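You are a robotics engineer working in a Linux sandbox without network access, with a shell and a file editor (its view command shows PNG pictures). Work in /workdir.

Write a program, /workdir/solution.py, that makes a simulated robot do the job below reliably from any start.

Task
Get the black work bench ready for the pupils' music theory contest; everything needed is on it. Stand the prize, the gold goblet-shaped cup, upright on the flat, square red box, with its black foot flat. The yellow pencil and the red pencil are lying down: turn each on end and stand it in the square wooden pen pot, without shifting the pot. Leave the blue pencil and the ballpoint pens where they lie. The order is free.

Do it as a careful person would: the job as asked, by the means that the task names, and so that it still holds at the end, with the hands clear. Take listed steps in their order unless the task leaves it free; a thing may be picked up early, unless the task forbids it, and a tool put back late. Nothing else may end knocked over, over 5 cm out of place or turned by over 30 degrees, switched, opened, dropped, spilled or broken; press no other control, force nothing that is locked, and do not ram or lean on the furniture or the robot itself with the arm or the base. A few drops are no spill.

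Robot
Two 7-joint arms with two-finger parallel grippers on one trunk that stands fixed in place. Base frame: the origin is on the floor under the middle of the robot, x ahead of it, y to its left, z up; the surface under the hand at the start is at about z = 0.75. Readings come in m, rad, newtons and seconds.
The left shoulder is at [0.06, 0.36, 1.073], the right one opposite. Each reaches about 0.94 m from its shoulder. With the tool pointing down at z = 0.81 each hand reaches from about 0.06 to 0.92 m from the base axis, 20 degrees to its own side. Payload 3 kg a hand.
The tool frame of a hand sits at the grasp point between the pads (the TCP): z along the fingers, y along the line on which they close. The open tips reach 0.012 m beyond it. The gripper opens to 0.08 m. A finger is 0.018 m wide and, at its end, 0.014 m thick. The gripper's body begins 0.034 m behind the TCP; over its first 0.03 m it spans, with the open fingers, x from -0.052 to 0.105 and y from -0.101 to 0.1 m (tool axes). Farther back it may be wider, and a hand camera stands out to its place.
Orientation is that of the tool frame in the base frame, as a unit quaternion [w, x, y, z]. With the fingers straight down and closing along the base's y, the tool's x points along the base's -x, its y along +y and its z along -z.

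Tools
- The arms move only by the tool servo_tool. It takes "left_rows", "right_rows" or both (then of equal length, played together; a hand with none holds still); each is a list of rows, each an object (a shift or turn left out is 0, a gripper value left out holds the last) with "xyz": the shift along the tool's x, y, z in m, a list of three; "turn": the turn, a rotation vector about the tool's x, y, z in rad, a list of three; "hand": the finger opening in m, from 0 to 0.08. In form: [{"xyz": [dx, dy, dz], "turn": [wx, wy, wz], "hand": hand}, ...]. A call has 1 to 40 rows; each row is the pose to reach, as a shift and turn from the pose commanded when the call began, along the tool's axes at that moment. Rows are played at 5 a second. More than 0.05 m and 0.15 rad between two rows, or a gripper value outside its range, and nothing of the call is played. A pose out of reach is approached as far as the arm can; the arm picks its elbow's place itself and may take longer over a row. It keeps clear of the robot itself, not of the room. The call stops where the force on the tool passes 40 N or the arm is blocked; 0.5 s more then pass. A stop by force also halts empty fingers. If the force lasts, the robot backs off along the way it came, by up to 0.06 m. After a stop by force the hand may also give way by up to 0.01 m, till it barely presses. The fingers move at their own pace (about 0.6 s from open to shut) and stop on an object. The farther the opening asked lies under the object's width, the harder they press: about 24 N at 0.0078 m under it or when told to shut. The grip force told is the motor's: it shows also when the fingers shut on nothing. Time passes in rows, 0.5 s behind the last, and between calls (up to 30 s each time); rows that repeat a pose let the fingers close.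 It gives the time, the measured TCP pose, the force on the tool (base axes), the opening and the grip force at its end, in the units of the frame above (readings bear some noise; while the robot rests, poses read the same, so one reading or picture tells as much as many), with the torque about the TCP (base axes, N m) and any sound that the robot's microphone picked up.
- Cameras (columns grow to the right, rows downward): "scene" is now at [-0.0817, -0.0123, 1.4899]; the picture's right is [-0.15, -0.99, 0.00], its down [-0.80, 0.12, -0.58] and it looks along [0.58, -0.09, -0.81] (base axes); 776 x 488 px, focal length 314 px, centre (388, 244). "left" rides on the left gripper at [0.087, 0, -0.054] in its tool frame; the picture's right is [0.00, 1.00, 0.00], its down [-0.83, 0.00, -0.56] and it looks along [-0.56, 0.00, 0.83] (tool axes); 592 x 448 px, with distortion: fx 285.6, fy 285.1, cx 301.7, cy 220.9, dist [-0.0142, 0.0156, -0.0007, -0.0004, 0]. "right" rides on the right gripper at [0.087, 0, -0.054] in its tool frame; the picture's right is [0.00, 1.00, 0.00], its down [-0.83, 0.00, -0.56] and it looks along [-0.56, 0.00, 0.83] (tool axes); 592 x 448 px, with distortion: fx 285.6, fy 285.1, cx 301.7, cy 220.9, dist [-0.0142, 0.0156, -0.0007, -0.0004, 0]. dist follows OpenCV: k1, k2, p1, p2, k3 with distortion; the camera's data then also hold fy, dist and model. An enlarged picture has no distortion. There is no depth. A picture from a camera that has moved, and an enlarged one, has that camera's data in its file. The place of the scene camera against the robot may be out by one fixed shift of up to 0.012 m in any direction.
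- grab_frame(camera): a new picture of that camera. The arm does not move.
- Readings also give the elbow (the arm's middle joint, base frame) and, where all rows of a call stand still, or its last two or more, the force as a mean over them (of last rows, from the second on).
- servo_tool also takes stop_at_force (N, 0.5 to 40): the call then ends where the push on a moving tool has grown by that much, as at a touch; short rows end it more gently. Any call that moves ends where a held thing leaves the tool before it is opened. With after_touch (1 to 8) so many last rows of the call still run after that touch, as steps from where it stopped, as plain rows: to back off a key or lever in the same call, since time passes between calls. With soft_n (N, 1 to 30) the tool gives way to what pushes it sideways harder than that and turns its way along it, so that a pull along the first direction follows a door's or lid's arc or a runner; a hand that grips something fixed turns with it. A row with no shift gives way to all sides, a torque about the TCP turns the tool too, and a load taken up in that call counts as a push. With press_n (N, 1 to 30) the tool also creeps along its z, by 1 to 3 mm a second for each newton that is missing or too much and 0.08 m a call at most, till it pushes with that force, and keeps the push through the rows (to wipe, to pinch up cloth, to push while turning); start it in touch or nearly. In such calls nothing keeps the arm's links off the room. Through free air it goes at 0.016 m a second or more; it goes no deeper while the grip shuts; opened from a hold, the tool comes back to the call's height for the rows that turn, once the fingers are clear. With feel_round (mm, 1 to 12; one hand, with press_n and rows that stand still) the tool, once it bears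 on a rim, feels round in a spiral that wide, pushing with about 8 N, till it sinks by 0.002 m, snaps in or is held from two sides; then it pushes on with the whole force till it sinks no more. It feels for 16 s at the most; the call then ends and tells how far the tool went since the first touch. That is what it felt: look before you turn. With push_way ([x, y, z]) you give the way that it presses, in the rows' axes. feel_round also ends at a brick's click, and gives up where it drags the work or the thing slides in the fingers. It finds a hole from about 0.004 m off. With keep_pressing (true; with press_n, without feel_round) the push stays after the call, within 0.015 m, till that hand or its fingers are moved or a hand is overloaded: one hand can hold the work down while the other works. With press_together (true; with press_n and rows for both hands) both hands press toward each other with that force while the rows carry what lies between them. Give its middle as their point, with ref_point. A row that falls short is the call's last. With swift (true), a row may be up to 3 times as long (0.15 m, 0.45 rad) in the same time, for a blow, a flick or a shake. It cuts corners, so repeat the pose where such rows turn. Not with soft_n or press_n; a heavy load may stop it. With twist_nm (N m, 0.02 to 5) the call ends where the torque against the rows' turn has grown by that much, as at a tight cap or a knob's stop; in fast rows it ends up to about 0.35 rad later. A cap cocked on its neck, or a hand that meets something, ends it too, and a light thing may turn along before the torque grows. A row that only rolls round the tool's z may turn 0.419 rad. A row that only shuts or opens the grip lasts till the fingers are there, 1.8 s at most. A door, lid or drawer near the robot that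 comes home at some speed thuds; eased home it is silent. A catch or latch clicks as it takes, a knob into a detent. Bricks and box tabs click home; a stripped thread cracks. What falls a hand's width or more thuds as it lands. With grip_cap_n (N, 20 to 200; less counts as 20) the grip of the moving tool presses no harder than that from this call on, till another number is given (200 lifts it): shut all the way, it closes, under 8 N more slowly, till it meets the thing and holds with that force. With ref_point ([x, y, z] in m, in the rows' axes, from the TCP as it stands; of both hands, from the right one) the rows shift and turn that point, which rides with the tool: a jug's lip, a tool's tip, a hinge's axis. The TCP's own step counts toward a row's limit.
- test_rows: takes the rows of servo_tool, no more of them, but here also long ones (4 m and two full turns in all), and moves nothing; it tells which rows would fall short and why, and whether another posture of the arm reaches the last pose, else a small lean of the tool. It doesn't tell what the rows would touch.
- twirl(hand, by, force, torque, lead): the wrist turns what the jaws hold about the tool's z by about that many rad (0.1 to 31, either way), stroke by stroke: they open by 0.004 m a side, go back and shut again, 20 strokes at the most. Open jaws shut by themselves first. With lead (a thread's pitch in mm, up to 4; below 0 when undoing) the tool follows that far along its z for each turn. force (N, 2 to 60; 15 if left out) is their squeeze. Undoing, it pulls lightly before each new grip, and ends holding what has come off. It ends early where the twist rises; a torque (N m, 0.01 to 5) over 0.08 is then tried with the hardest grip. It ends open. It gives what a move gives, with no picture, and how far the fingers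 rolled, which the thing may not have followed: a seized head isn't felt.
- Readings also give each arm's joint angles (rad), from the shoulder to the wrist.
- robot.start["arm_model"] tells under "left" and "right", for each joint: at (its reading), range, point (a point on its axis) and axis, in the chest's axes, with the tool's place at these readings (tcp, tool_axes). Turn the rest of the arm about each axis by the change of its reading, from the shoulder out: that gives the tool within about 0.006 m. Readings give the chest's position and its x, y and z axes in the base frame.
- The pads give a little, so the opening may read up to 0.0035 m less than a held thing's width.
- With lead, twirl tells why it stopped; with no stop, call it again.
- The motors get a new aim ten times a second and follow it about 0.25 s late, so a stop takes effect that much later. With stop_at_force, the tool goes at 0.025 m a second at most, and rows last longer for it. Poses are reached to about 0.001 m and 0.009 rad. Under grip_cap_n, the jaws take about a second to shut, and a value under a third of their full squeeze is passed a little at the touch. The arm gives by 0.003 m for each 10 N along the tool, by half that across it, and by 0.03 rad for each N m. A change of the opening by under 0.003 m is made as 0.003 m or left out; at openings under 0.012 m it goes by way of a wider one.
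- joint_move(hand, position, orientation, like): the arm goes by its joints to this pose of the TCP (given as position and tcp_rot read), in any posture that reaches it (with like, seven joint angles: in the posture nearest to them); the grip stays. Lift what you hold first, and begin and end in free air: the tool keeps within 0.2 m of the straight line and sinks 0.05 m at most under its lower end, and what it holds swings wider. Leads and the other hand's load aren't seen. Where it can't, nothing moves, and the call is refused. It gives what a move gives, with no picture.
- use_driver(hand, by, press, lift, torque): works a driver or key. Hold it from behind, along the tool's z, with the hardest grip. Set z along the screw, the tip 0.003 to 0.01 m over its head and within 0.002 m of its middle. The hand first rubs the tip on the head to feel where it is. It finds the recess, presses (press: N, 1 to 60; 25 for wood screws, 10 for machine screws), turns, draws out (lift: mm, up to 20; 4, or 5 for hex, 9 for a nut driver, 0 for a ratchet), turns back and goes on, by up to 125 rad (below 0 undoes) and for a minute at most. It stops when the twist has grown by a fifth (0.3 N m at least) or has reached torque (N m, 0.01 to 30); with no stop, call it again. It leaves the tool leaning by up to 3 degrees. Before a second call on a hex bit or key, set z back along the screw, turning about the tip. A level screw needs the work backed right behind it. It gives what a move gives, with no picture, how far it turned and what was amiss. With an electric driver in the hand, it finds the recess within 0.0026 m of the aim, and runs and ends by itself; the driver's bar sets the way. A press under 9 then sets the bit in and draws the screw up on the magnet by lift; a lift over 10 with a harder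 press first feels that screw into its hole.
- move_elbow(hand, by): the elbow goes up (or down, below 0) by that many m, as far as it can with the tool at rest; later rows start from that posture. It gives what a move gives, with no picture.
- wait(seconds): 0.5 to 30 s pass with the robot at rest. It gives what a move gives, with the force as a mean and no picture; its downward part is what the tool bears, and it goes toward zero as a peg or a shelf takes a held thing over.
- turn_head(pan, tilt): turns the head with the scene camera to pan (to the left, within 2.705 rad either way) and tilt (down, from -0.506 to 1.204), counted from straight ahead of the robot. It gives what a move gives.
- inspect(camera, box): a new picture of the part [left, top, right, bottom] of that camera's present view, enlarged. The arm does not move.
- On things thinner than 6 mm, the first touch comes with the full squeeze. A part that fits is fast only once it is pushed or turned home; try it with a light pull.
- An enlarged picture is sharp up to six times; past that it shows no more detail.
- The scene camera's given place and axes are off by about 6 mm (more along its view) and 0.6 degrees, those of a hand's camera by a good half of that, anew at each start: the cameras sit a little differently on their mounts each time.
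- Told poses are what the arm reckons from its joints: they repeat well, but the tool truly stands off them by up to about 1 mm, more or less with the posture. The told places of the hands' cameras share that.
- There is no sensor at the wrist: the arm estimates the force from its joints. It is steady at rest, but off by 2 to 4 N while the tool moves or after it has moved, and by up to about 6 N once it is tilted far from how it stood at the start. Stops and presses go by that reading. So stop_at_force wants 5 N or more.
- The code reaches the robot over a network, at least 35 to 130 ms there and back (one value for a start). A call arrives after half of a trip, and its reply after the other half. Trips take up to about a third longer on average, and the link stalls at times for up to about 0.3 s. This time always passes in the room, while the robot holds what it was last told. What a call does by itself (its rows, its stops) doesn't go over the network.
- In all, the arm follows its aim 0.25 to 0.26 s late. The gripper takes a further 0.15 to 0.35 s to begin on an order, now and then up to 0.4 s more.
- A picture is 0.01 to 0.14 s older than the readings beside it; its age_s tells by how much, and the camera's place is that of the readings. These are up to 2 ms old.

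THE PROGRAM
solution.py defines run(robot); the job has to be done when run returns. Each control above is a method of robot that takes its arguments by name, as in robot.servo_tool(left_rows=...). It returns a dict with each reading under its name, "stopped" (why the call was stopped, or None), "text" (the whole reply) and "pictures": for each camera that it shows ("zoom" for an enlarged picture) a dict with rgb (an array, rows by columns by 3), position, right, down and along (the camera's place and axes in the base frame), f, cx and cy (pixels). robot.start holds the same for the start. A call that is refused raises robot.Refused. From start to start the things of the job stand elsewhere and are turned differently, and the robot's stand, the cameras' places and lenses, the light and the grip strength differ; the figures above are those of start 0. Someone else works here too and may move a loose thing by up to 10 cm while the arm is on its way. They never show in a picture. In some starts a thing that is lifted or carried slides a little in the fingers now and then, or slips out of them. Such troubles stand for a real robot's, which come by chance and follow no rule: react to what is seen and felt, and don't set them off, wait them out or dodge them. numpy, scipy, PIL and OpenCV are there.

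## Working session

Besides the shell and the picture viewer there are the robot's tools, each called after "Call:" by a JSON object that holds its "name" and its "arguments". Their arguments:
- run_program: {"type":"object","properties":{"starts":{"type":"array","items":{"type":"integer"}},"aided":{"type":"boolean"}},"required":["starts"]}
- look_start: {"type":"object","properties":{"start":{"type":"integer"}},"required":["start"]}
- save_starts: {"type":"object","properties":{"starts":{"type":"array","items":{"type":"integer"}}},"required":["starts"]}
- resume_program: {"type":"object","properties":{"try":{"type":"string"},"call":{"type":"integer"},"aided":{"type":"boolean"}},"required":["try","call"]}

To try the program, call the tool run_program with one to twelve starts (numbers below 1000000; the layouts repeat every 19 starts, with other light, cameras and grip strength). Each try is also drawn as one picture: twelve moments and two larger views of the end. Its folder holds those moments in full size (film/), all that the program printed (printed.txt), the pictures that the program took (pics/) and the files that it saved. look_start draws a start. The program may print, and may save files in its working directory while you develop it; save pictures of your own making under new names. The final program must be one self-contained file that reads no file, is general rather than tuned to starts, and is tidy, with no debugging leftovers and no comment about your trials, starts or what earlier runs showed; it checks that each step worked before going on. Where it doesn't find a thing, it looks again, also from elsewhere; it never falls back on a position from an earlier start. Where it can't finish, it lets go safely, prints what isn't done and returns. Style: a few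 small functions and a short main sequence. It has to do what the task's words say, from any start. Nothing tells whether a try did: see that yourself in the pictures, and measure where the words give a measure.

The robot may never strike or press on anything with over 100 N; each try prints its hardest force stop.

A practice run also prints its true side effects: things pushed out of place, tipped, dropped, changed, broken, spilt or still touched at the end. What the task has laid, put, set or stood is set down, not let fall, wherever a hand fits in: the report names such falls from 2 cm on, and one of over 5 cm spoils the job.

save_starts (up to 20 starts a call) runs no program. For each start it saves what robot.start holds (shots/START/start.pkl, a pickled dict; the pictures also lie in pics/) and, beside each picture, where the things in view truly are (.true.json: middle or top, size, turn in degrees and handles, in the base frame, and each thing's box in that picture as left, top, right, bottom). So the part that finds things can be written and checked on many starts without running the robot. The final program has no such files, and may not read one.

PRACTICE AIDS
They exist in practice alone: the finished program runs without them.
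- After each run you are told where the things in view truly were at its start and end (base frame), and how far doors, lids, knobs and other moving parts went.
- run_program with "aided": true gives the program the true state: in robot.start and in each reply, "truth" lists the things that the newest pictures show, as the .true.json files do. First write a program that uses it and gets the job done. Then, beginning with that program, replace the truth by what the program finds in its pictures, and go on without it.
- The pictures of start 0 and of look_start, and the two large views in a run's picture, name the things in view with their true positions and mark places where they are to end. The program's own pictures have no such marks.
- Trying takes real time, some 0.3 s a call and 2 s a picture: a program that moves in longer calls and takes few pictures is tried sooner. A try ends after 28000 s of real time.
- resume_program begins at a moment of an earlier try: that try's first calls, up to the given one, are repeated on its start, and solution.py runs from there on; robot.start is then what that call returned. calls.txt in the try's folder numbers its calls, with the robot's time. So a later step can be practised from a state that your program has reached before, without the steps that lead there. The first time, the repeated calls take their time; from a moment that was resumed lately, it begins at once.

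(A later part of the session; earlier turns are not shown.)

Call:
{"name": "run_program", "arguments": {"starts": [11,12,2,4], "aided": true}}

```text
start 11: the program ran to its end; ended at 305 s after 140 calls; force stops 0; side effects: none; picture: runs/009_start11/film.png
truly, at the start (base frame, m): cup trophy middle [0.493, -0.056, 0.85], turned 22.0 degrees; medal box middle [0.52, -0.324, 0.767], turned -135.0 degrees; pencil middle [0.76, 0.202, 0.754], turned -6.0 degrees; pen pot top [0.59, 0.08, 0.755], turned 0.0 degrees; pencil middle [0.76, 0.167, 0.754], turned -2.0 degrees; pen pot middle [0.59, 0.08, 0.795], turned 0.0 degrees; battery tester test key middle [0.713, -0.17, 0.774], slid to -0.0 (shut 0.0, open 0.003); mobile phone home key middle [0.716, -0.307, 0.759], slid to -0.0 (shut 0.0, open 0.001); battery tester middle [0.748, -0.17, 0.761], turned -90.0 degrees; mobile phone middle [0.78, -0.3, 0.754], turned -84.0 degrees; label printer power key middle [0.724, -0.444, 0.776], slid to -0.0 (shut 0.0, open 0.003); battery tester bay spring middle [0.78, -0.145, 0.768], slid to -0.0 (shut 0.0, open 0.003); pencil middle [0.76, 0.132, 0.754], turned 2.0 degrees; label printer letter z key middle [0.749, -0.442, 0.776], slid to -0.0 (shut 0.0, open 0.003); label printer letter a key middle [0.767, -0.437, 0.776], slid to -0.0 (shut 0.0, open 0.003); label printer letter x key middle [0.749, -0.459, 0.776], slid to -0.0 (shut 0.0, open 0.003)
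truly, at the end (base frame, m): cup trophy middle [0.493, -0.056, 0.85], turned 22.0 degrees; medal box middle [0.52, -0.324, 0.767], turned -135.0 degrees; pencil middle [0.736, 0.301, 0.754], turned 0.0 degrees; pencil middle [0.76, 0.167, 0.754], turned -2.0 degrees; pen pot middle [0.59, 0.08, 0.795], turned 0.0 degrees; battery tester test key middle [0.713, -0.17, 0.774], slid to -0.0 (shut 0.0, open 0.003); pencil middle [0.76, 0.132, 0.754], turned 2.0 degrees; battery tester middle [0.748, -0.17, 0.761], turned -90.0 degrees; battery tester bay spring middle [0.78, -0.145, 0.768], slid to -0.0 (shut 0.0, open 0.003); air conditioner remote battery cover middle [0.704, -0.01, 0.78], turned to 0.0 degrees (shut 0.0, open 115.0); air conditioner remote timer key middle [0.752, -0.026, 0.774], slid to -0.0 (shut 0.0, open 0.003); air conditioner remote swing key middle [0.776, -0.026, 0.774], slid to -0.0 (shut 0.0, open 0.003); air conditioner remote cooler key middle [0.752, 0.006, 0.774], slid to -0.0 (shut 0.0, open 0.003); air conditioner remote mode key middle [0.8, -0.026, 0.774], slid to -0.0 (shut 0.0, open 0.003); air conditioner remote warmer key middle [0.776, 0.006, 0.774], slid to -0.0 (shut 0.0, open 0.003); air conditioner remote middle [0.77, -0.01, 0.761], turned -90.0 degrees
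truly, parts that move: battery tester test key slides from 0 (shut) to 3 (open) mm: -0 at the start, -0 to -0 on the way, -0 at the end; mobile phone home key slides from 0 (shut) to 1 (open) mm: -0 at the start, -0 to -0 on the way, -0 at the end; label printer power key slides from 0 (shut) to 3 (open) mm: -0 at the start, -0 to -0 on the way, -0 at the end; battery tester bay spring slides from 0 (shut) to 3 (open) mm: -0 at the start, -0 to -0 on the way, -0 at the end; label printer letter z key slides from 0 (shut) to 3 (open) mm: -0 at the start, -0 to -0 on the way, -0 at the end; label printer letter a key slides from 0 (shut) to 3 (open) mm: -0 at the start, -0 to -0 on the way, -0 at the end; label printer letter x key slides from 0 (shut) to 3 (open) mm: -0 at the start, -0 to -0 on the way, -0 at the end; air conditioner remote battery cover turns from 0 (shut) to 115 (open) degrees: 0 at the start, 0 to 0 on the way, 0 at the end

start 12: the program crashed; ended at 109 s after 47 calls; force stops 0; side effects: none; picture: runs/009_start12/film.png
truly, at the start (base frame, m): cup trophy middle [0.519, -0.112, 0.85], turned -153.0 degrees; medal box middle [0.64, -0.319, 0.767], turned -131.0 degrees; pencil middle [0.81, 0.152, 0.754], turned -6.0 degrees; pen pot top [0.64, 0.03, 0.755], turned 0.0 degrees; pencil middle [0.81, 0.117, 0.754], turned -2.0 degrees; pen pot middle [0.64, 0.03, 0.795], turned 0.0 degrees; mobile phone home key middle [0.766, -0.357, 0.759], slid to -0.0 (shut 0.0, open 0.001); battery tester test key middle [0.763, -0.22, 0.774], slid to -0.0 (shut 0.0, open 0.003); label printer power key middle [0.774, -0.494, 0.776], slid to -0.0 (shut 0.0, open 0.003); label printer letter z key middle [0.799, -0.492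, 0.776], slid to -0.0 (shut 0.0, open 0.003); label printer letter x key middle [0.799, -0.509, 0.776], slid to -0.0 (shut 0.0, open 0.003); label printer clear key middle [0.774, -0.54, 0.776], slid to -0.0 (shut 0.0, open 0.003); label printer letter a key middle [0.817, -0.487, 0.776], slid to -0.0 (shut 0.0, open 0.003); mobile phone middle [0.83, -0.35, 0.754], turned -84.0 degrees; battery tester middle [0.798, -0.22, 0.761], turned -90.0 degrees; label printer letter c key middle [0.799, -0.526, 0.776], slid to -0.0 (shut 0.0, open 0.003)
truly, at the end (base frame, m): cup trophy middle [0.519, -0.112, 0.85], turned -153.0 degrees; medal box middle [0.64, -0.319, 0.767], turned -131.0 degrees; pencil middle [0.716, 0.153, 0.754], turned 74.0 degrees; pencil middle [0.81, 0.117, 0.754], turned -2.0 degrees; pen pot middle [0.64, 0.03, 0.795], turned 0.0 degrees; pencil middle [0.81, 0.082, 0.754], turned 2.0 degrees; air conditioner remote battery cover middle [0.754, -0.06, 0.78], turned to 0.0 degrees (shut 0.0, open 115.0); air conditioner remote cooler key middle [0.802, -0.044, 0.774], slid to -0.0 (shut 0.0, open 0.003); air conditioner remote warmer key middle [0.826, -0.044, 0.774], slid to -0.0 (shut 0.0, open 0.003); air conditioner remote timer key middle [0.802, -0.076, 0.774], slid to -0.0 (shut 0.0, open 0.003); air conditioner remote power key middle [0.85, -0.044, 0.774], slid to -0.0 (shut 0.0, open 0.003); air conditioner remote middle [0.82, -0.06, 0.761], turned -90.0 degrees; air conditioner remote swing key middle [0.826, -0.076, 0.774], slid to -0.0 (shut 0.0, open 0.003); air conditioner remote mode key middle [0.85, -0.076, 0.774], slid to -0.0 (shut 0.0, open 0.003); pencil eraser middle [0.97, 0.12, 0.756], turned 20.0 degrees; rechargeable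 battery middle [0.958, -0.05, 0.757], turned -96.0 degrees
truly, parts that move: mobile phone home key slides from 0 (shut) to 1 (open) mm: -0 at the start, -0 to -0 on the way, -0 at the end; battery tester test key slides from 0 (shut) to 3 (open) mm: -0 at the start, -0 to -0 on the way, -0 at the end; label printer power key slides from 0 (shut) to 3 (open) mm: -0 at the start, -0 to -0 on the way, -0 at the end; label printer letter z key slides from 0 (shut) to 3 (open) mm: -0 at the start, -0 to -0 on the way, -0 at the end; label printer letter x key slides from 0 (shut) to 3 (open) mm: -0 at the start, -0 to -0 on the way, -0 at the end; label printer clear key slides from 0 (shut) to 3 (open) mm: -0 at the start, -0 to -0 on the way, -0 at the end; label printer letter a key slides from 0 (shut) to 3 (open) mm: -0 at the start, -0 to -0 on the way, -0 at the end; label printer letter c key slides from 0 (shut) to 3 (open) mm: -0 at the start, -0 to -0 on the way, -0 at the end
Traceback (most recent call last):
  File "solution.py", line 742, in run
    arm.fingers(0.024); arm.move(raised(arm.pose, max(0, 0.98 - arm.pose[2]))); arm.move(np.r_[home[:2] + [-0.08, 0], 1.05, -180, -10, 0])
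                        ~~~~~~~~^^^^^^^^^^^^^^^^^^^^^^^^^^^^^^^^^^^^^^^^^^^^^^
  File "solution.py", line 423, in move
    require(distance(self.pose[:3], goal[:3]) < 0.006, f"the {self.side} hand fell short")
    ~~~~~~~^^^^^^^^^^^^^^^^^^^^^^^^^^^^^^^^^^^^^^^^^^^^^^^^^^^^^^^^^^^^^^^^^^^^^^^^^^^^^^^
  File "solution.py", line 43, in require
    raise kind(problem)
<run_path>.Retry: the left hand fell short

start 2: the program ran to its end; ended at 276 s after 114 calls; force stops 0; side effects: none; picture: runs/009_start2/film.png
truly, at the start (base frame, m): cup trophy middle [0.625, -0.112, 0.85], turned -175.0 degrees; medal box middle [0.455, -0.067, 0.767], turned 70.0 degrees; pencil middle [0.76, 0.152, 0.754], turned -6.0 degrees; pencil middle [0.76, 0.117, 0.754], turned -2.0 degrees; pen pot middle [0.59, 0.03, 0.795], turned 0.0 degrees; battery tester test key middle [0.713, -0.22, 0.774], slid to -0.0 (shut 0.0, open 0.003); battery tester middle [0.748, -0.22, 0.761], turned -90.0 degrees; air conditioner remote battery cover middle [0.704, -0.06, 0.78], turned to 0.0 degrees (shut 0.0, open 115.0); mobile phone home key middle [0.716, -0.357, 0.759], slid to -0.0 (shut 0.0, open 0.001); air conditioner remote timer key middle [0.752, -0.076, 0.774], slid to -0.0 (shut 0.0, open 0.003); pencil middle [0.76, 0.082, 0.754], turned 2.0 degrees; air conditioner remote cooler key middle [0.752, -0.044, 0.774], slid to -0.0 (shut 0.0, open 0.003); air conditioner remote swing key middle [0.776, -0.076, 0.774], slid to -0.0 (shut 0.0, open 0.003); mobile phone middle [0.78, -0.35, 0.754], turned -84.0 degrees; air conditioner remote middle [0.77, -0.06, 0.761], turned -90.0 degrees; air conditioner remote warmer key middle [0.776, -0.044, 0.774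], slid to -0.0 (shut 0.0, open 0.003)
truly, at the end (base frame, m): cup trophy middle [0.625, -0.112, 0.85], turned -175.0 degrees; medal box middle [0.455, -0.067, 0.767], turned 70.0 degrees; pencil middle [0.583, 0.167, 0.754], turned -141.0 degrees; pencil middle [0.759, 0.118, 0.754], turned -2.0 degrees; pen pot middle [0.59, 0.03, 0.795], turned 0.0 degrees; pencil middle [0.76, 0.082, 0.754], turned 2.0 degrees; battery tester test key middle [0.713, -0.22, 0.774], slid to -0.0 (shut 0.0, open 0.003); air conditioner remote battery cover middle [0.704, -0.06, 0.78], turned to 0.0 degrees (shut 0.0, open 115.0); air conditioner remote timer key middle [0.752, -0.076, 0.774], slid to -0.0 (shut 0.0, open 0.003); battery tester bay spring middle [0.78, -0.195, 0.768], slid to -0.0 (shut 0.0, open 0.003); air conditioner remote swing key middle [0.776, -0.076, 0.774], slid to -0.0 (shut 0.0, open 0.003); battery tester middle [0.748, -0.22, 0.761], turned -90.0 degrees; air conditioner remote cooler key middle [0.752, -0.044, 0.774], slid to -0.0 (shut 0.0, open 0.003); air conditioner remote mode key middle [0.8, -0.076, 0.774], slid to -0.0 (shut 0.0, open 0.003); air conditioner remote warmer key middle [0.776, -0.044, 0.774], slid to -0.0 (shut 0.0, open 0.003); air conditioner remote middle [0.77, -0.06, 0.761], turned -90.0 degrees
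truly, parts that move: battery tester test key slides from 0 (shut) to 3 (open) mm: -0 at the start, -0 to -0 on the way, -0 at the end; air conditioner remote battery cover turns from 0 (shut) to 115 (open) degrees: 0 at the start, 0 to 0 on the way, 0 at the end; mobile phone home key slides from 0 (shut) to 1 (open) mm: -0 at the start, -0 to -0 on the way, -0 at the end; air conditioner remote timer key slides from 0 (shut) to 3 (open) mm: -0 at the start, -0 to -0 on the way, -0 at the end; air conditioner remote cooler key slides from 0 (shut) to 3 (open) mm: -0 at the start, -0 to -0 on the way, -0 at the end; air conditioner remote swing key slides from 0 (shut) to 3 (open) mm: -0 at the start, -0 to -0 on the way, -0 at the end; air conditioner remote warmer key slides from 0 (shut) to 3 (open) mm: -0 at the start, -0 to -0 on the way, -0 at the end; air conditioner remote mode key slides from 0 (shut) to 3 (open) mm: -0 at the start, -0 to -0 on the way, -0 at the end

start 4: the program crashed; ended at 39 s after 18 calls; force stops 0; side effects: none; picture: runs/009_start4/film.png
truly, at the start (base frame, m): cup trophy middle [0.652, -0.22, 0.85], turned -108.0 degrees; medal box middle [0.491, -0.254, 0.767], turned -3.0 degrees; pencil middle [0.81, 0.252, 0.754], turned -6.0 degrees; pencil middle [0.81, 0.217, 0.754], turned -2.0 degrees; pen pot middle [0.64, 0.13, 0.795], turned 0.0 degrees; battery tester test key middle [0.763, -0.12, 0.774], slid to -0.0 (shut 0.0, open 0.003); mobile phone home key middle [0.766, -0.257, 0.759], slid to -0.0 (shut 0.0, open 0.001); battery tester middle [0.798, -0.12, 0.761], turned -90.0 degrees
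truly, at the end (base frame, m): cup trophy middle [0.652, -0.22, 0.85], turned -108.0 degrees; medal box middle [0.491, -0.254, 0.767], turned -3.0 degrees; pencil middle [0.738, 0.349, 0.754], turned 39.0 degrees; pen pot top [0.64, 0.13, 0.755], turned 0.0 degrees; pencil middle [0.81, 0.217, 0.754], turned -2.0 degrees; pencil middle [0.81, 0.182, 0.754], turned 2.0 degrees; pen pot middle [0.64, 0.13, 0.795], turned 0.0 degrees; pencil eraser middle [0.97, 0.22, 0.756], turned 20.0 degrees; air conditioner remote cooler key middle [0.802, 0.056, 0.774], slid to -0.0 (shut 0.0, open 0.003); air conditioner remote warmer key middle [0.826, 0.056, 0.774], slid to -0.0 (shut 0.0, open 0.003); air conditioner remote battery cover middle [0.754, 0.04, 0.78], turned to 0.0 degrees (shut 0.0, open 115.0); air conditioner remote power key middle [0.85, 0.056, 0.774], slid to -0.0 (shut 0.0, open 0.003); air conditioner remote middle [0.82, 0.04, 0.761], turned -90.0 degrees; air conditioner remote timer key middle [0.802, 0.024, 0.774], slid to -0.0 (shut 0.0, open 0.003); air conditioner remote swing key middle [0.826, 0.024, 0.774], slid to -0.0 (shut 0.0, open 0.003); air conditioner remote mode key middle [0.85, 0.024, 0.774], slid to -0.0 (shut 0.0, open 0.003)
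truly, parts that move: battery tester test key slides from 0 (shut) to 3 (open) mm: -0 at the start, -0 to -0 on the way, -0 at the end; mobile phone home key slides from 0 (shut) to 1 (open) mm: -0 at the start, -0 to -0 on the way, -0 at the end; air conditioner remote battery cover turns from 0 (shut) to 115 (open) degrees: 0 at the start, 0 to 0 on the way, 0 at the end; air conditioner remote timer key slides from 0 (shut) to 3 (open) mm: -0 at the start, -0 to -0 on the way, -0 at the end; air conditioner remote swing key slides from 0 (shut) to 3 (open) mm: -0 at the start, -0 to -0 on the way, -0 at the end; label printer power key slides from 0 (shut) to 3 (open) mm: -0 at the start, -0 to -0 on the way, -0 at the end; air conditioner remote cooler key slides from 0 (shut) to 3 (open) mm: -0 at the start, -0 to -0 on the way, -0 at the end; air conditioner remote warmer key slides from 0 (shut) to 3 (open) mm: -0 at the start, -0 to -0 on the way, -0 at the end
Traceback (most recent call last):
  File "solution.py", line 742, in run
    arm.fingers(0.024); arm.move(raised(arm.pose, max(0, 0.98 - arm.pose[2]))); arm.move(np.r_[home[:2] + [-0.08, 0], 1.05, -180, -10, 0])
                        ~~~~~~~~^^^^^^^^^^^^^^^^^^^^^^^^^^^^^^^^^^^^^^^^^^^^^^
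  File "solution.py", line 423, in move
    require(distance(self.pose[:3], goal[:3]) < 0.006, f"the {self.side} hand fell short")
    ~~~~~~~^^^^^^^^^^^^^^^^^^^^^^^^^^^^^^^^^^^^^^^^^^^^^^^^^^^^^^^^^^^^^^^^^^^^^^^^^^^^^^^
  File "solution.py", line 43, in require
    raise kind(problem)
<run_path>.Retry: the left hand fell short
```

```bash
cd /workdir; tail -n 20 runs/009_*/log.txt | sed 's/\.0,/,/g; s/\.0\]/]/g'
```

```text
==> runs/009_start11/log.txt <==
t0 cap20 z12.6 w7.0 f35 ([35, 0, 9], -6, 30) | POT 16s ([35, -0, 9], 62, 90) | LOST 23s leg 6 stopped in row 16 (left hand): the held thing left
t0 w5 z12.3 w7.0 f35 ([35, 0, 8], 65, 150) | 14s w6.7 ([35, -0, 8], -169, 90) | POT 20s ([35, -0, 8], -134, 90) | 30s w6.2 ([36, 0, 12], 0, 177) | KEPT 30s ([36, 0, 12], 0, 177)
t0 shut z12.5 w6.7 f43 ([34, 0, 9], 0, 150) | POT 16s ([34, 0, 9], 143, 90) | KEPT 26s ([35, 0, 9], 0, 160)
t0 cap20 z12.0 w7.0 f22 ([35, 0, 9], 0, 135) | POT 16s ([35, 1, 8], -106, 90) | 26s w6.4 ([35, -1, 9], 0, 117) | KEPT 26s ([36, -1, 9], 0, 117)
t0 w5 z12.4 w7.0 f35 ([35, 0, 9], 0, 90) | 11s w6.2 ([36, -0, 9], -94, 90) | POT 16s ([35, -0, 8], -26, 90) | KEPT 26s ([35, -0, 11], 0, 60)
t0 shut z12.5 w6.7 f43 ([34, 0, 8], 0, 90) | 10s w5.9 ([34, 0, 9], 75, 90) | POT 16s ([34, 0, 9], 76, 90) | KEPT 26s ([34, 0, 10], 0, 120)

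==> runs/009_start12/log.txt <==
t0 cap20 z12.8 w0.0 f3 ([-36, -31, 48], -6, 30) | POT 16s ([166, 93, -19], -6, 30) | KEPT 27s ([-7, 62, 57], -6, 30)
t0 w5 z12.7 w7.1 f24 ([35, -0, 8], -6, 30) | LOST 10s leg 1 stopped in row 33 (left hand): the held thing left
t0 shut failed the left hand fell short

==> runs/009_start2/log.txt <==
t0 shut z12.2 w6.8 f40 ([35, 0, 9], -6, 30) | LOST 10s leg 1 stopped in row 32 (left hand): the held thing left
early touch [ 6.69300000e-01  1.22900000e-01  7.69300000e-01 -1.02089959e+02
  5.49533744e-02  2.50150712e-01]
t0 cap20 z19.3 w0.0 f24 ([36, 2, 55], 78, 90) | POT 20s ([166, 77, 12], 78, 90) | KEPT 30s ([-23, 93, 57], 78, 90)
t0 w5 z12.4 w6.8 f33 ([36, 0, 9], 78, 90) | LOST 18s leg 3 stopped in row 6 (left hand): the held thing left 
t0 shut z12.3 w6.8 f40 ([35, -0, 9], -9, 151) | 4s w6.1 ([36, -0, 10], 0, 178) | POT 17s ([35, 0, 10], -87, 88) | LOST 19s leg 5 stopped in row 7 (left hand): the held thing left 
t0 cap20 z12.3 w6.8 f34 ([34, -0, 9], -120, 30) | POT 19s ([34, 1, 8], 72, 90) | 29s w6.1 ([35, -0, 10], -180, 59) | KEPT 29s ([35, -0, 10], -180, 59)
t0 w5 z12.3 w6.8 f33 ([35, -0, 9], -180, 29) | LOST 14s leg 3 stopped in row 5 (left hand): the held thing left 

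==> runs/009_start4/log.txt <==
t0 w5 z12.4 w7.0 f33 ([35, -0, 9], -6, 30) | LOST 7s leg 1 the left hand fell short
```

```bash
cd /workdir && ls . dev runs && sed -n 1,380p dev/prog.py
```

```text
.:
dev
lay.py
pics
runs
shots
solution.py
start0

dev:
aided1.py
col.py
data.py
exp1.py
exp2.py
head.py
pics.py
prog.py
show.sh
t1.py
t2.py
t3.py
t4.py
vision.py
vision_old.py
wrap.py

runs:
002_start11
003_start11
004_start10
004_start11
004_start12
004_start2
004_start4
004_start7
005_start12
005_start2
005_start7
006_start12
007_start11
007_start12
007_start2
008_start11
008_start12
008_start4
008_start7
009_start11
009_start12
009_start2
009_start4
"""Stand the gold cup on the red box, and the yellow and the red pencil in the pen pot.

A hand's pose is (x, y, z, yaw, tilt, roll), angles in degrees: at 0, 0, 0 the fingers point down and
close along y; a tilt above 0 swings the hand's camera down. A body's pose is (x, y, z, rotation vector).
"""
from functools import cached_property
from itertools import combinations, product

import cv2
import numpy as np
from scipy.optimize import least_squares, minimize
from scipy.spatial import cKDTree
from scipy.spatial.transform import Rotation as Rot

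UP = np.array([0.0, 0.0, 1.0])
BENCH, TRAVEL_Z = 0.75, 1.05
CUP_R, CUP_TOP, CUP_FOOT = 0.036, 0.04, -0.16  # heights from the middle of the bowl
BOX_H, BOX_HALF = 0.035, 0.045
POT_H, POT_HALF, POT_FLOOR = 0.09, 0.0425, 0.005
PAINT, CONE = 0.14, 0.02  # a pencil's painted length and its bare tip
OPEN, CUP_GRIP, PENCIL_OPENING, PENCIL_RELEASE = 0.08, 0.061, 0.024, 0.036
ATTEMPTS = 7

# hue range in degrees, saturation range, and the chroma from which a pixel counts in full
COLOURS = {"red": ((-14, 11), (0.3, 0.95), 0.2), "yellow": ((37, 72), (0.3, 0.95), 0.25),
           "gold": ((18, 54), (0.55, 1.2), 0.05), "wood": ((13, 34), (0.3, 0.8), 0.02)}

# poses of the left hand, mirrored for the right one; the last is out of the other hand's way
VIEWPOINTS = np.array([[0.52, 0.15, 1.13, 0, 5, 0], [0.68, 0.16, 1.1, -80, -30, 0],
                       [0.76, 0.14, 1.12, -165, -30, 0], [0.66, 0.36, 1.13, -90, 5, 0]])


class Retry(Exception):
    """A step did not work out."""


class Unseen(Retry):
    """A thing is not found in the pictures."""


def require(condition, problem, kind=Retry):
    if not condition:
        raise kind(problem)


# ---------------------------------------------------------------- geometry

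def unit(v):
    return v / (np.linalg.norm(v, axis=-1, keepdims=True) + 1e-12)


def distance(a, b):
    return np.linalg.norm(a - b, axis=-1)


def lean(axis):
    return np.degrees(np.arccos(np.clip(unit(axis)[2], -1, 1)))


def lattice(low, high, step):
    """Points that fill a cuboid."""
    return np.array(list(product(*(np.linspace(a, b, int((b - a) / step + 1.5)) for a, b in zip(low, high)))))


def block(half, low, high, step):
    return lattice((-half, -half, low), (half, half, high), step)


def rings(*radii_and_heights):
    turns = np.linspace(0, 2 * np.pi, 32, endpoint=False)
    return np.array([(r * np.cos(a), r * np.sin(a), z) for r, z in radii_and_heights for a in turns])


def placed(points, body):
    return Rot.from_rotvec(body[3:]).apply(points) + body[:3]


def attitude(pose):
    return Rot.from_euler("ZXY", [pose[3], pose[5], 180 - pose[4]], degrees=True)


def raised(pose, by):
    return pose + [0, 0, by, 0, 0, 0]


def hand_shape(opening):
    """Fingers, body, rear box, camera and wrist, as points in the tool's axes."""
    finger = lattice((-0.009, opening / 2, -0.034), (0.009, opening / 2 + 0.014, 0.012), 0.005)
    return np.vstack([finger, finger * [1, -1, 1], lattice((-0.022, -0.102, -0.1), (0.022, 0.102, -0.034), 0.011),
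                      lattice((-0.052, -0.02, -0.085), (-0.03, 0.02, -0.05), 0.01),
                      lattice((0.07, -0.016, -0.075), (0.105, 0.016, -0.042), 0.01), block(0.042, -0.2, -0.1, 0.014)])


def inside_pot(points, pot):
    local = (points - pot[:3]) @ Rot.from_rotvec(pot[3:]).as_matrix()
    return (np.abs(local[..., :2]).max(-1) < POT_HALF) & (local[..., 2] < POT_H)


# convex parts, each with the weight of its outline
CUP = [(rings((CUP_R, CUP_TOP), (0.0305, -0.038), (0.006, -0.06)), 0.7),
       (rings((0.0055, -0.06), (0.0055, -0.115)), 0.15), (rings((0.0055, -0.115), (0.02, -0.125)), 0.15)]
BOX = [(block(BOX_HALF, 0, BOX_H, 0.07), 1)]
POT = [(block(POT_HALF, 0, POT_H, 0.07), 1)]


# ---------------------------------------------------------------- pictures and their calibration

def band(x, low, high, soft):
    return np.clip(np.minimum(x - low, high - x) / soft + 0.5, 0, 1)


def colour_maps(picture):
    """How much each pixel of the white-balanced picture looks like each thing."""
    rgb = cv2.GaussianBlur(picture.astype(np.float32) / 255, (0, 0), 0.7)
    greys = rgb[(rgb.max(2) > 0.08) & (rgb.max(2) < 0.5) & (rgb.min(2) > 0.65 * rgb.max(2))]
    if len(greys) > 500:
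        rgb /= np.median(greys / greys.mean(1, keepdims=True), 0)
    hue, sat, val = cv2.split(cv2.cvtColor(rgb, cv2.COLOR_RGB2HSV))
    maps = {name: band((hue + 180) % 360 - 180, *hues, 5) * band(sat, *sats, 0.12) * np.minimum(sat * val / chroma, 1)
            for name, (hues, sats, chroma) in COLOURS.items()}
    return dict(maps, grey=rgb.mean(2), warm=(rgb[..., 0] - rgb[..., 2]) / (rgb[..., 0] + rgb[..., 2] + 0.15),
                clutter=np.maximum(sat * val / 0.15, (val - np.median(val)) / 0.35))


class View:
    """An undistorted picture with its camera's pose."""

    def __init__(self, camera, picture, error):
        self.camera, self.maps = camera, colour_maps(picture["rgb"])
        self.f, self.centre = picture["f"], np.array([picture["cx"], picture["cy"]]) - 0.5
        self.told = np.array(picture["position"]), np.array([picture[k] for k in ("right", "down", "along")])
        self.correct(error)

    def correct(self, error):
        """Allow for a mounting error: a shift and a turn in the camera's own axes."""
        self.origin = self.told[0] + error[:3] @ self.told[1]
        self.axes = Rot.from_rotvec(error[3:]).as_matrix() @ self.told[1]

    def project(self, points):
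        local = (points - self.origin) @ self.axes.T
        return local[..., :2] / np.maximum(local[..., 2:], 1e-3) * self.f + self.centre

    def rays(self, pixels):
        return unit((pixels - self.centre) / self.f @ self.axes[:2] + self.axes[2])

    def at_height(self, pixels, z):
        rays = self.rays(pixels)
        return self.origin + rays * ((z - self.origin[2]) / rays[:, 2])[..., None]

    def read(self, name, pixels):
        """Values of a map at pixels; NaN outside the picture."""
        rows = pixels.astype(np.float32).reshape(-1, pixels.shape[-2], 2)
        return cv2.remap(self.maps[name], rows, None, cv2.INTER_LINEAR, borderValue=np.nan).reshape(pixels.shape[:-1])

    def sample(self, name, points):
        return self.read(name, self.project(points))


def bench_grid(step, height):
    x, y = np.meshgrid(np.arange(0.25, 1.05, step), np.arange(-0.58, 0.5, step))
    return np.dstack([x, y, np.full_like(x, BENCH + height)])


def cluttered(views, plane):
    """Where no view shows bare bench."""
    return np.fmin.reduce([view.sample("clutter", plane) for view in views]) > 0.5


def from_above(view, plane):
    """The fine detail of a picture laid on a plane, and where the picture covers the plane."""
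    top = view.sample("grey", plane)
    covered, top = np.uint8(np.isfinite(top)), cv2.GaussianBlur(np.nan_to_num(top), (0, 0), 1.0)
    detail = top - cv2.GaussianBlur(top, (0, 0), 8)
    detail /= np.sqrt(cv2.GaussianBlur(detail ** 2, (0, 0), 12)) + 0.02
    return np.uint8(np.clip(128 + 50 * detail, 0, 255)), cv2.erode(covered, np.ones((21, 21)))


def matches(views):
    """For each pair of views, the pixels that show the same details, and which of them are bare bench."""
    plane = bench_grid(0.001, 0.008)
    bare = cv2.dilate(np.uint8(cluttered(views, plane)), np.ones((41, 41))) == 0
    for (a, top_a, cover_a), (b, top_b, cover_b) in combinations([(v, *from_above(v, plane)) for v in views], 2):
        here = cv2.goodFeaturesToTrack(top_a, 300, 0.03, 8, mask=cover_a & cover_b, blockSize=7)
        if here is None:
            continue
        there, _, error = cv2.calcOpticalFlowPyrLK(top_a, top_b, here, None, winSize=(17, 17), maxLevel=2)
        back = cv2.calcOpticalFlowPyrLK(top_b, top_a, there, None, winSize=(17, 17), maxLevel=2)[0]
        good = (distance(back, here)[:, 0] < 0.3) & (error[:, 0] < 16)
        points = [plane[0, 0] + 0.001 * cells[good, 0] @ np.eye(2, 3) for cells in (here, there)]
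        yield a, a.project(points[0]), b, b.project(points[1]), bare.T[tuple(here[good, 0].astype(int).T)]


def match_errors(a, pixels_a, b, pixels_b, bare):
    """How far the rays of matched pixels miss each other; for bare bench also on the bench's plane."""
    gaps = unit(np.cross(a.rays(pixels_a), b.rays(pixels_b))) @ (b.origin - a.origin)
    return np.r_[gaps, (a.at_height(pixels_a, BENCH) - b.at_height(pixels_b, BENCH))[bare, :2].ravel()]


def calibrate(views):
    """The mounting error of each camera: the one that makes the rays of matched details meet."""
    pairs, cameras = list(matches(views)), sorted({view.camera for view in views})
    usual = np.array([0.004, 0.004, 0.008, 0.008, 0.008, 0.008])

    def misfit(x, scale):
        for view in views:
            view.correct(x.reshape(-1, 6)[cameras.index(view.camera)] * usual)
        errors = np.concatenate([match_errors(*pair) for pair in pairs]) / scale
        return np.r_[np.sign(errors) * np.sqrt(np.log1p(errors ** 2)), x]

    x = np.zeros(6 * len(cameras))
    for scale in (0.003, 0.0006):
        x = least_squares(misfit, x, args=[scale], ftol=1e-5).x
    return dict(zip(cameras, x.reshape(-1, 6) * usual))


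# ---------------------------------------------------------------- finding things

def climb(score, x, steps):
    """The parameters near x with the best score; those whose step is 0 stay as they are."""
    moves = np.diag(steps)[np.nonzero(steps)]
    options = {"initial_simplex": np.eye(len(moves) + 1, len(moves), -1), "xatol": 0.05, "fatol": 2e-3}
    return x + minimize(lambda k: -score(x + k @ moves), 0 * moves[:, 0], method="Nelder-Mead", options=options).x @ moves


def contrast(corners, view, colour, reach):
    """How much more of a colour lies within reach inside a convex outline than outside it."""
    hull = cv2.convexHull(view.project(corners).astype(np.float32))[:, 0].astype(float)
    hull = np.vstack([hull, hull[:1]])
    length = np.r_[0, np.cumsum(distance(hull[1:], hull[:-1]))]
    edge = np.column_stack([np.interp(np.linspace(0, length[-1], 121), length, hull[:, k]) for k in (0, 1)])
    along = np.diff(edge, axis=0)
    out = unit(along[:, ::-1] * [1, -1]) * max(1.5, reach * view.f / distance(corners[0], view.origin))
    values = view.read(colour, edge[:-1] + along / 2 + np.linspace(-1, 1, 6)[:, None, None] * out)
    return np.nansum(values[:3].mean(0) - values[3:].mean(0)) / 120


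def outline_fit(parts, body, view, colour, reach):
    return sum(weight * contrast(placed(corners, body), view, colour, reach) for corners, weight in parts)


def refine(parts, body, steps, views, passes):
    """Fit a body's outline to the views, the near ones above all, in passes of (colour, reach)."""
    weights = [0.4 / distance(view.origin, body[:3]) for view in views]
    for colour, reach in passes:
        body = climb(lambda b: np.dot(weights, [outline_fit(parts, b, view, colour, reach) for view in views]),
                     body, np.array(steps) * reach)
    return body


def search(parts, colour, views, postures, steps):
    """The pose of a body that fits best, from a search over the bench in each (height, rotation)."""
    corners, guesses = parts[0][0], []
    inside = np.random.default_rng(0).dirichlet(np.full(len(corners), 2 / len(corners)), 30) @ corners
    for height, rotation in postures:
        spots = bench_grid(0.012, height).reshape(-1, 3)
        points = spots[:, None] + Rot.from_rotvec(rotation).apply(inside)
        cover = np.nansum([view.sample(colour, points) for view in views], (0, 2))
        for _ in range(3):
            spot = spots[cover.argmax()]
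            cover[distance(spots, spot) < 0.06] = -1
            guesses.append(np.r_[spot, rotation])

    def fit(body):
        return sum(outline_fit(parts[:1], body, view, colour, 0.02) for view in views)

    guesses = [refine(parts[:1], body, steps, views, [(colour, 0.015)]) for body in sorted(guesses, key=fit)[-5:]]
    return refine(parts, max(guesses, key=fit), steps, views, [(colour, 0.008), ("warm", 0.004), ("warm", 0.002)])


def stripe(ends, view, colour, pot):
    """How much more of a colour lies on segments (..., 2, 3) than beside them, outside the pot."""
    axis = np.diff(ends, axis=-2)
    points = ends[..., :1, :] + np.linspace(0.01, 0.99, 30)[:, None] * axis
    side = unit(np.cross(axis, points - view.origin))
    left, on_left, on_right, right = (view.sample(colour, points + d * side) for d in (-0.01, -0.0025, 0.0025, 0.01))
    shown = ~inside_pot(points, pot)
    return np.nansum(shown * ((on_left + on_right) / 2 - np.maximum(left, right)), -1) / np.maximum(shown.sum(-1), 10)


def slender_patches(view, colour):
    """The pixels at both ends of the longest slender patches of a colour."""
    patches = []
    for outline in cv2.findContours(np.uint8(view.maps[colour] > 0.4), cv2.RETR_EXTERNAL, cv2.CHAIN_APPROX_NONE)[0]:
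        middle = outline[:, 0].mean(0)
        axes = np.linalg.svd(outline[:, 0] - middle, full_matrices=False)[2]
        spread = (outline[:, 0] - middle) @ axes.T
        if np.ptp(spread[:, 0]) > max(12, 2.5 * np.ptp(spread[:, -1])):
            patches.append(middle + np.outer([spread[:, 0].min(), spread[:, 0].max()], axes[0]))
    return sorted(patches, key=lambda ends: -distance(*ends))[:5]


def find_pencil(colour, views, pot):
    """Both ends of a pencil's paint, the upper one first, whether it lies, stands or is held."""
    def fit(ends):
        return sum(stripe(ends, view, colour, pot) for view in views)

    def whole(ends):
        return ends.mean(0) + np.outer([-PAINT / 2, PAINT / 2], unit(ends[1] - ends[0]))

    heights, guesses = lattice([BENCH] * 2, [TRAVEL_Z] * 2, 0.005), []
    for view, patch in ((view, patch) for view in views for patch in slender_patches(view, colour)):
        pieces = view.at_height(patch, heights)
        pieces = pieces[distance(pieces[:, 0], pieces[:, 1]) < PAINT + CONE]
        if len(pieces):
            ends = whole(pieces[fit(pieces).argmax()])
            slid = ends + np.linspace(-0.5, 0.5, 71)[:, None, None] * (ends[1] - ends[0])
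            lowest = slid[..., 2].min(1)
            guesses.append(slid[(fit(slid) - lowest - 9 * (lowest < BENCH - 0.005)).argmax()])
    require(guesses, f"the {colour} pencil is not in view", Unseen)
    ends = whole(climb(lambda x: fit(whole(x.reshape(2, 3))), max(guesses, key=fit).ravel(), [0.003] * 6).reshape(2, 3))
    return ends[np.argsort(-ends[:, 2])]


class Sight:
    """What a set of views shows. Each thing is looked for when it is first asked for."""

    def __init__(self, views):
        self.views = views

    def confirmed(self, name, thing, fits):
        require(sorted(fits)[-2] > 0.15 and max(fits) > 0.35, f"the {name} is not in view", Unseen)
        return thing

    def body(self, name, parts, colour, postures, steps):
        body = search(parts, colour, self.views, postures, steps)
        return self.confirmed(name, body, [outline_fit(parts, body, view, colour, 0.008) for view in self.views])

    def pencil(self, colour):
        ends = find_pencil(colour, self.views, self.pot)
        return self.confirmed(f"{colour} pencil", ends, [stripe(ends, view, colour, self.pot) for view in self.views])

    @cached_property
    def pot(self):
        return self.body("pen pot", POT, "wood", [(0, 0 * UP), (0, 0.8 * UP)], [1, 1, 0, 0, 0, 20])

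    @cached_property
    def box(self):
        return self.body("red box", BOX, "red", [(0, 0 * UP), (0, 0.8 * UP)], [1, 1, 0, 0, 0, 20])

    @cached_property
    def cup(self):
        upright = [(height - CUP_FOOT, 0 * UP) for height in (0, BOX_H, 0.06, 0.11)]
        fallen = [(height, angle * np.array([np.cos(way), np.sin(way), 0]))
                  for height, angle in ((0.035, 1.55), (0.125, 0.85)) for way in np.arange(8) * np.pi / 4]
        return self.body("cup", CUP, "gold", upright + fallen, [1, 1, 1, 15, 15, 0])

    @cached_property
    def yellow(self):
        return self.pencil("yellow")

    @cached_property
    def red(self):
        return self.pencil("red")

    def solid(self, name):
        """Points that fill a thing; none if it isn't seen."""
        shapes = {"pot": (POT_HALF, 0, POT_H), "box": (BOX_HALF, 0, BOX_H), "cup": (CUP_R, CUP_FOOT, CUP_TOP)}
        try:
            thing = getattr(self, name)
        except Unseen:
            return np.empty((0, 3))
        if name in shapes:
            return placed(block(*shapes[name], 0.005), thing)
        return thing[0] + np.outer(np.linspace(-CONE, PAINT + CONE, 60), unit(thing[1] - thing[0]))

    def obstacles(self, but):
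        """All but one thing, as a tree of points; whatever else lies about counts as 3 cm high."""
        plane = bench_grid(0.004, 0.004)
        clutter = plane[cluttered(self.views, plane)]
        clutter = clutter[cKDTree(self.solid(but)).query(clutter)[0] > 0.012]
        things = [self.solid(name) for name in ("pot", "box", "cup", "yellow", "red") if name != but]
        return cKDTree(np.vstack(things + [clutter + UP * z for z in (0, 0.008, 0.016, 0.024)]))


def clearance(shape, poses, obstacles):
    """The least distance of a shape, carried by the hand through poses, from the obstacles."""
    points = np.vstack([attitude(pose).apply(shape) + pose[:3] for pose in poses])
    return obstacles.query(points, distance_upper_bound=0.03)[0].min()
```

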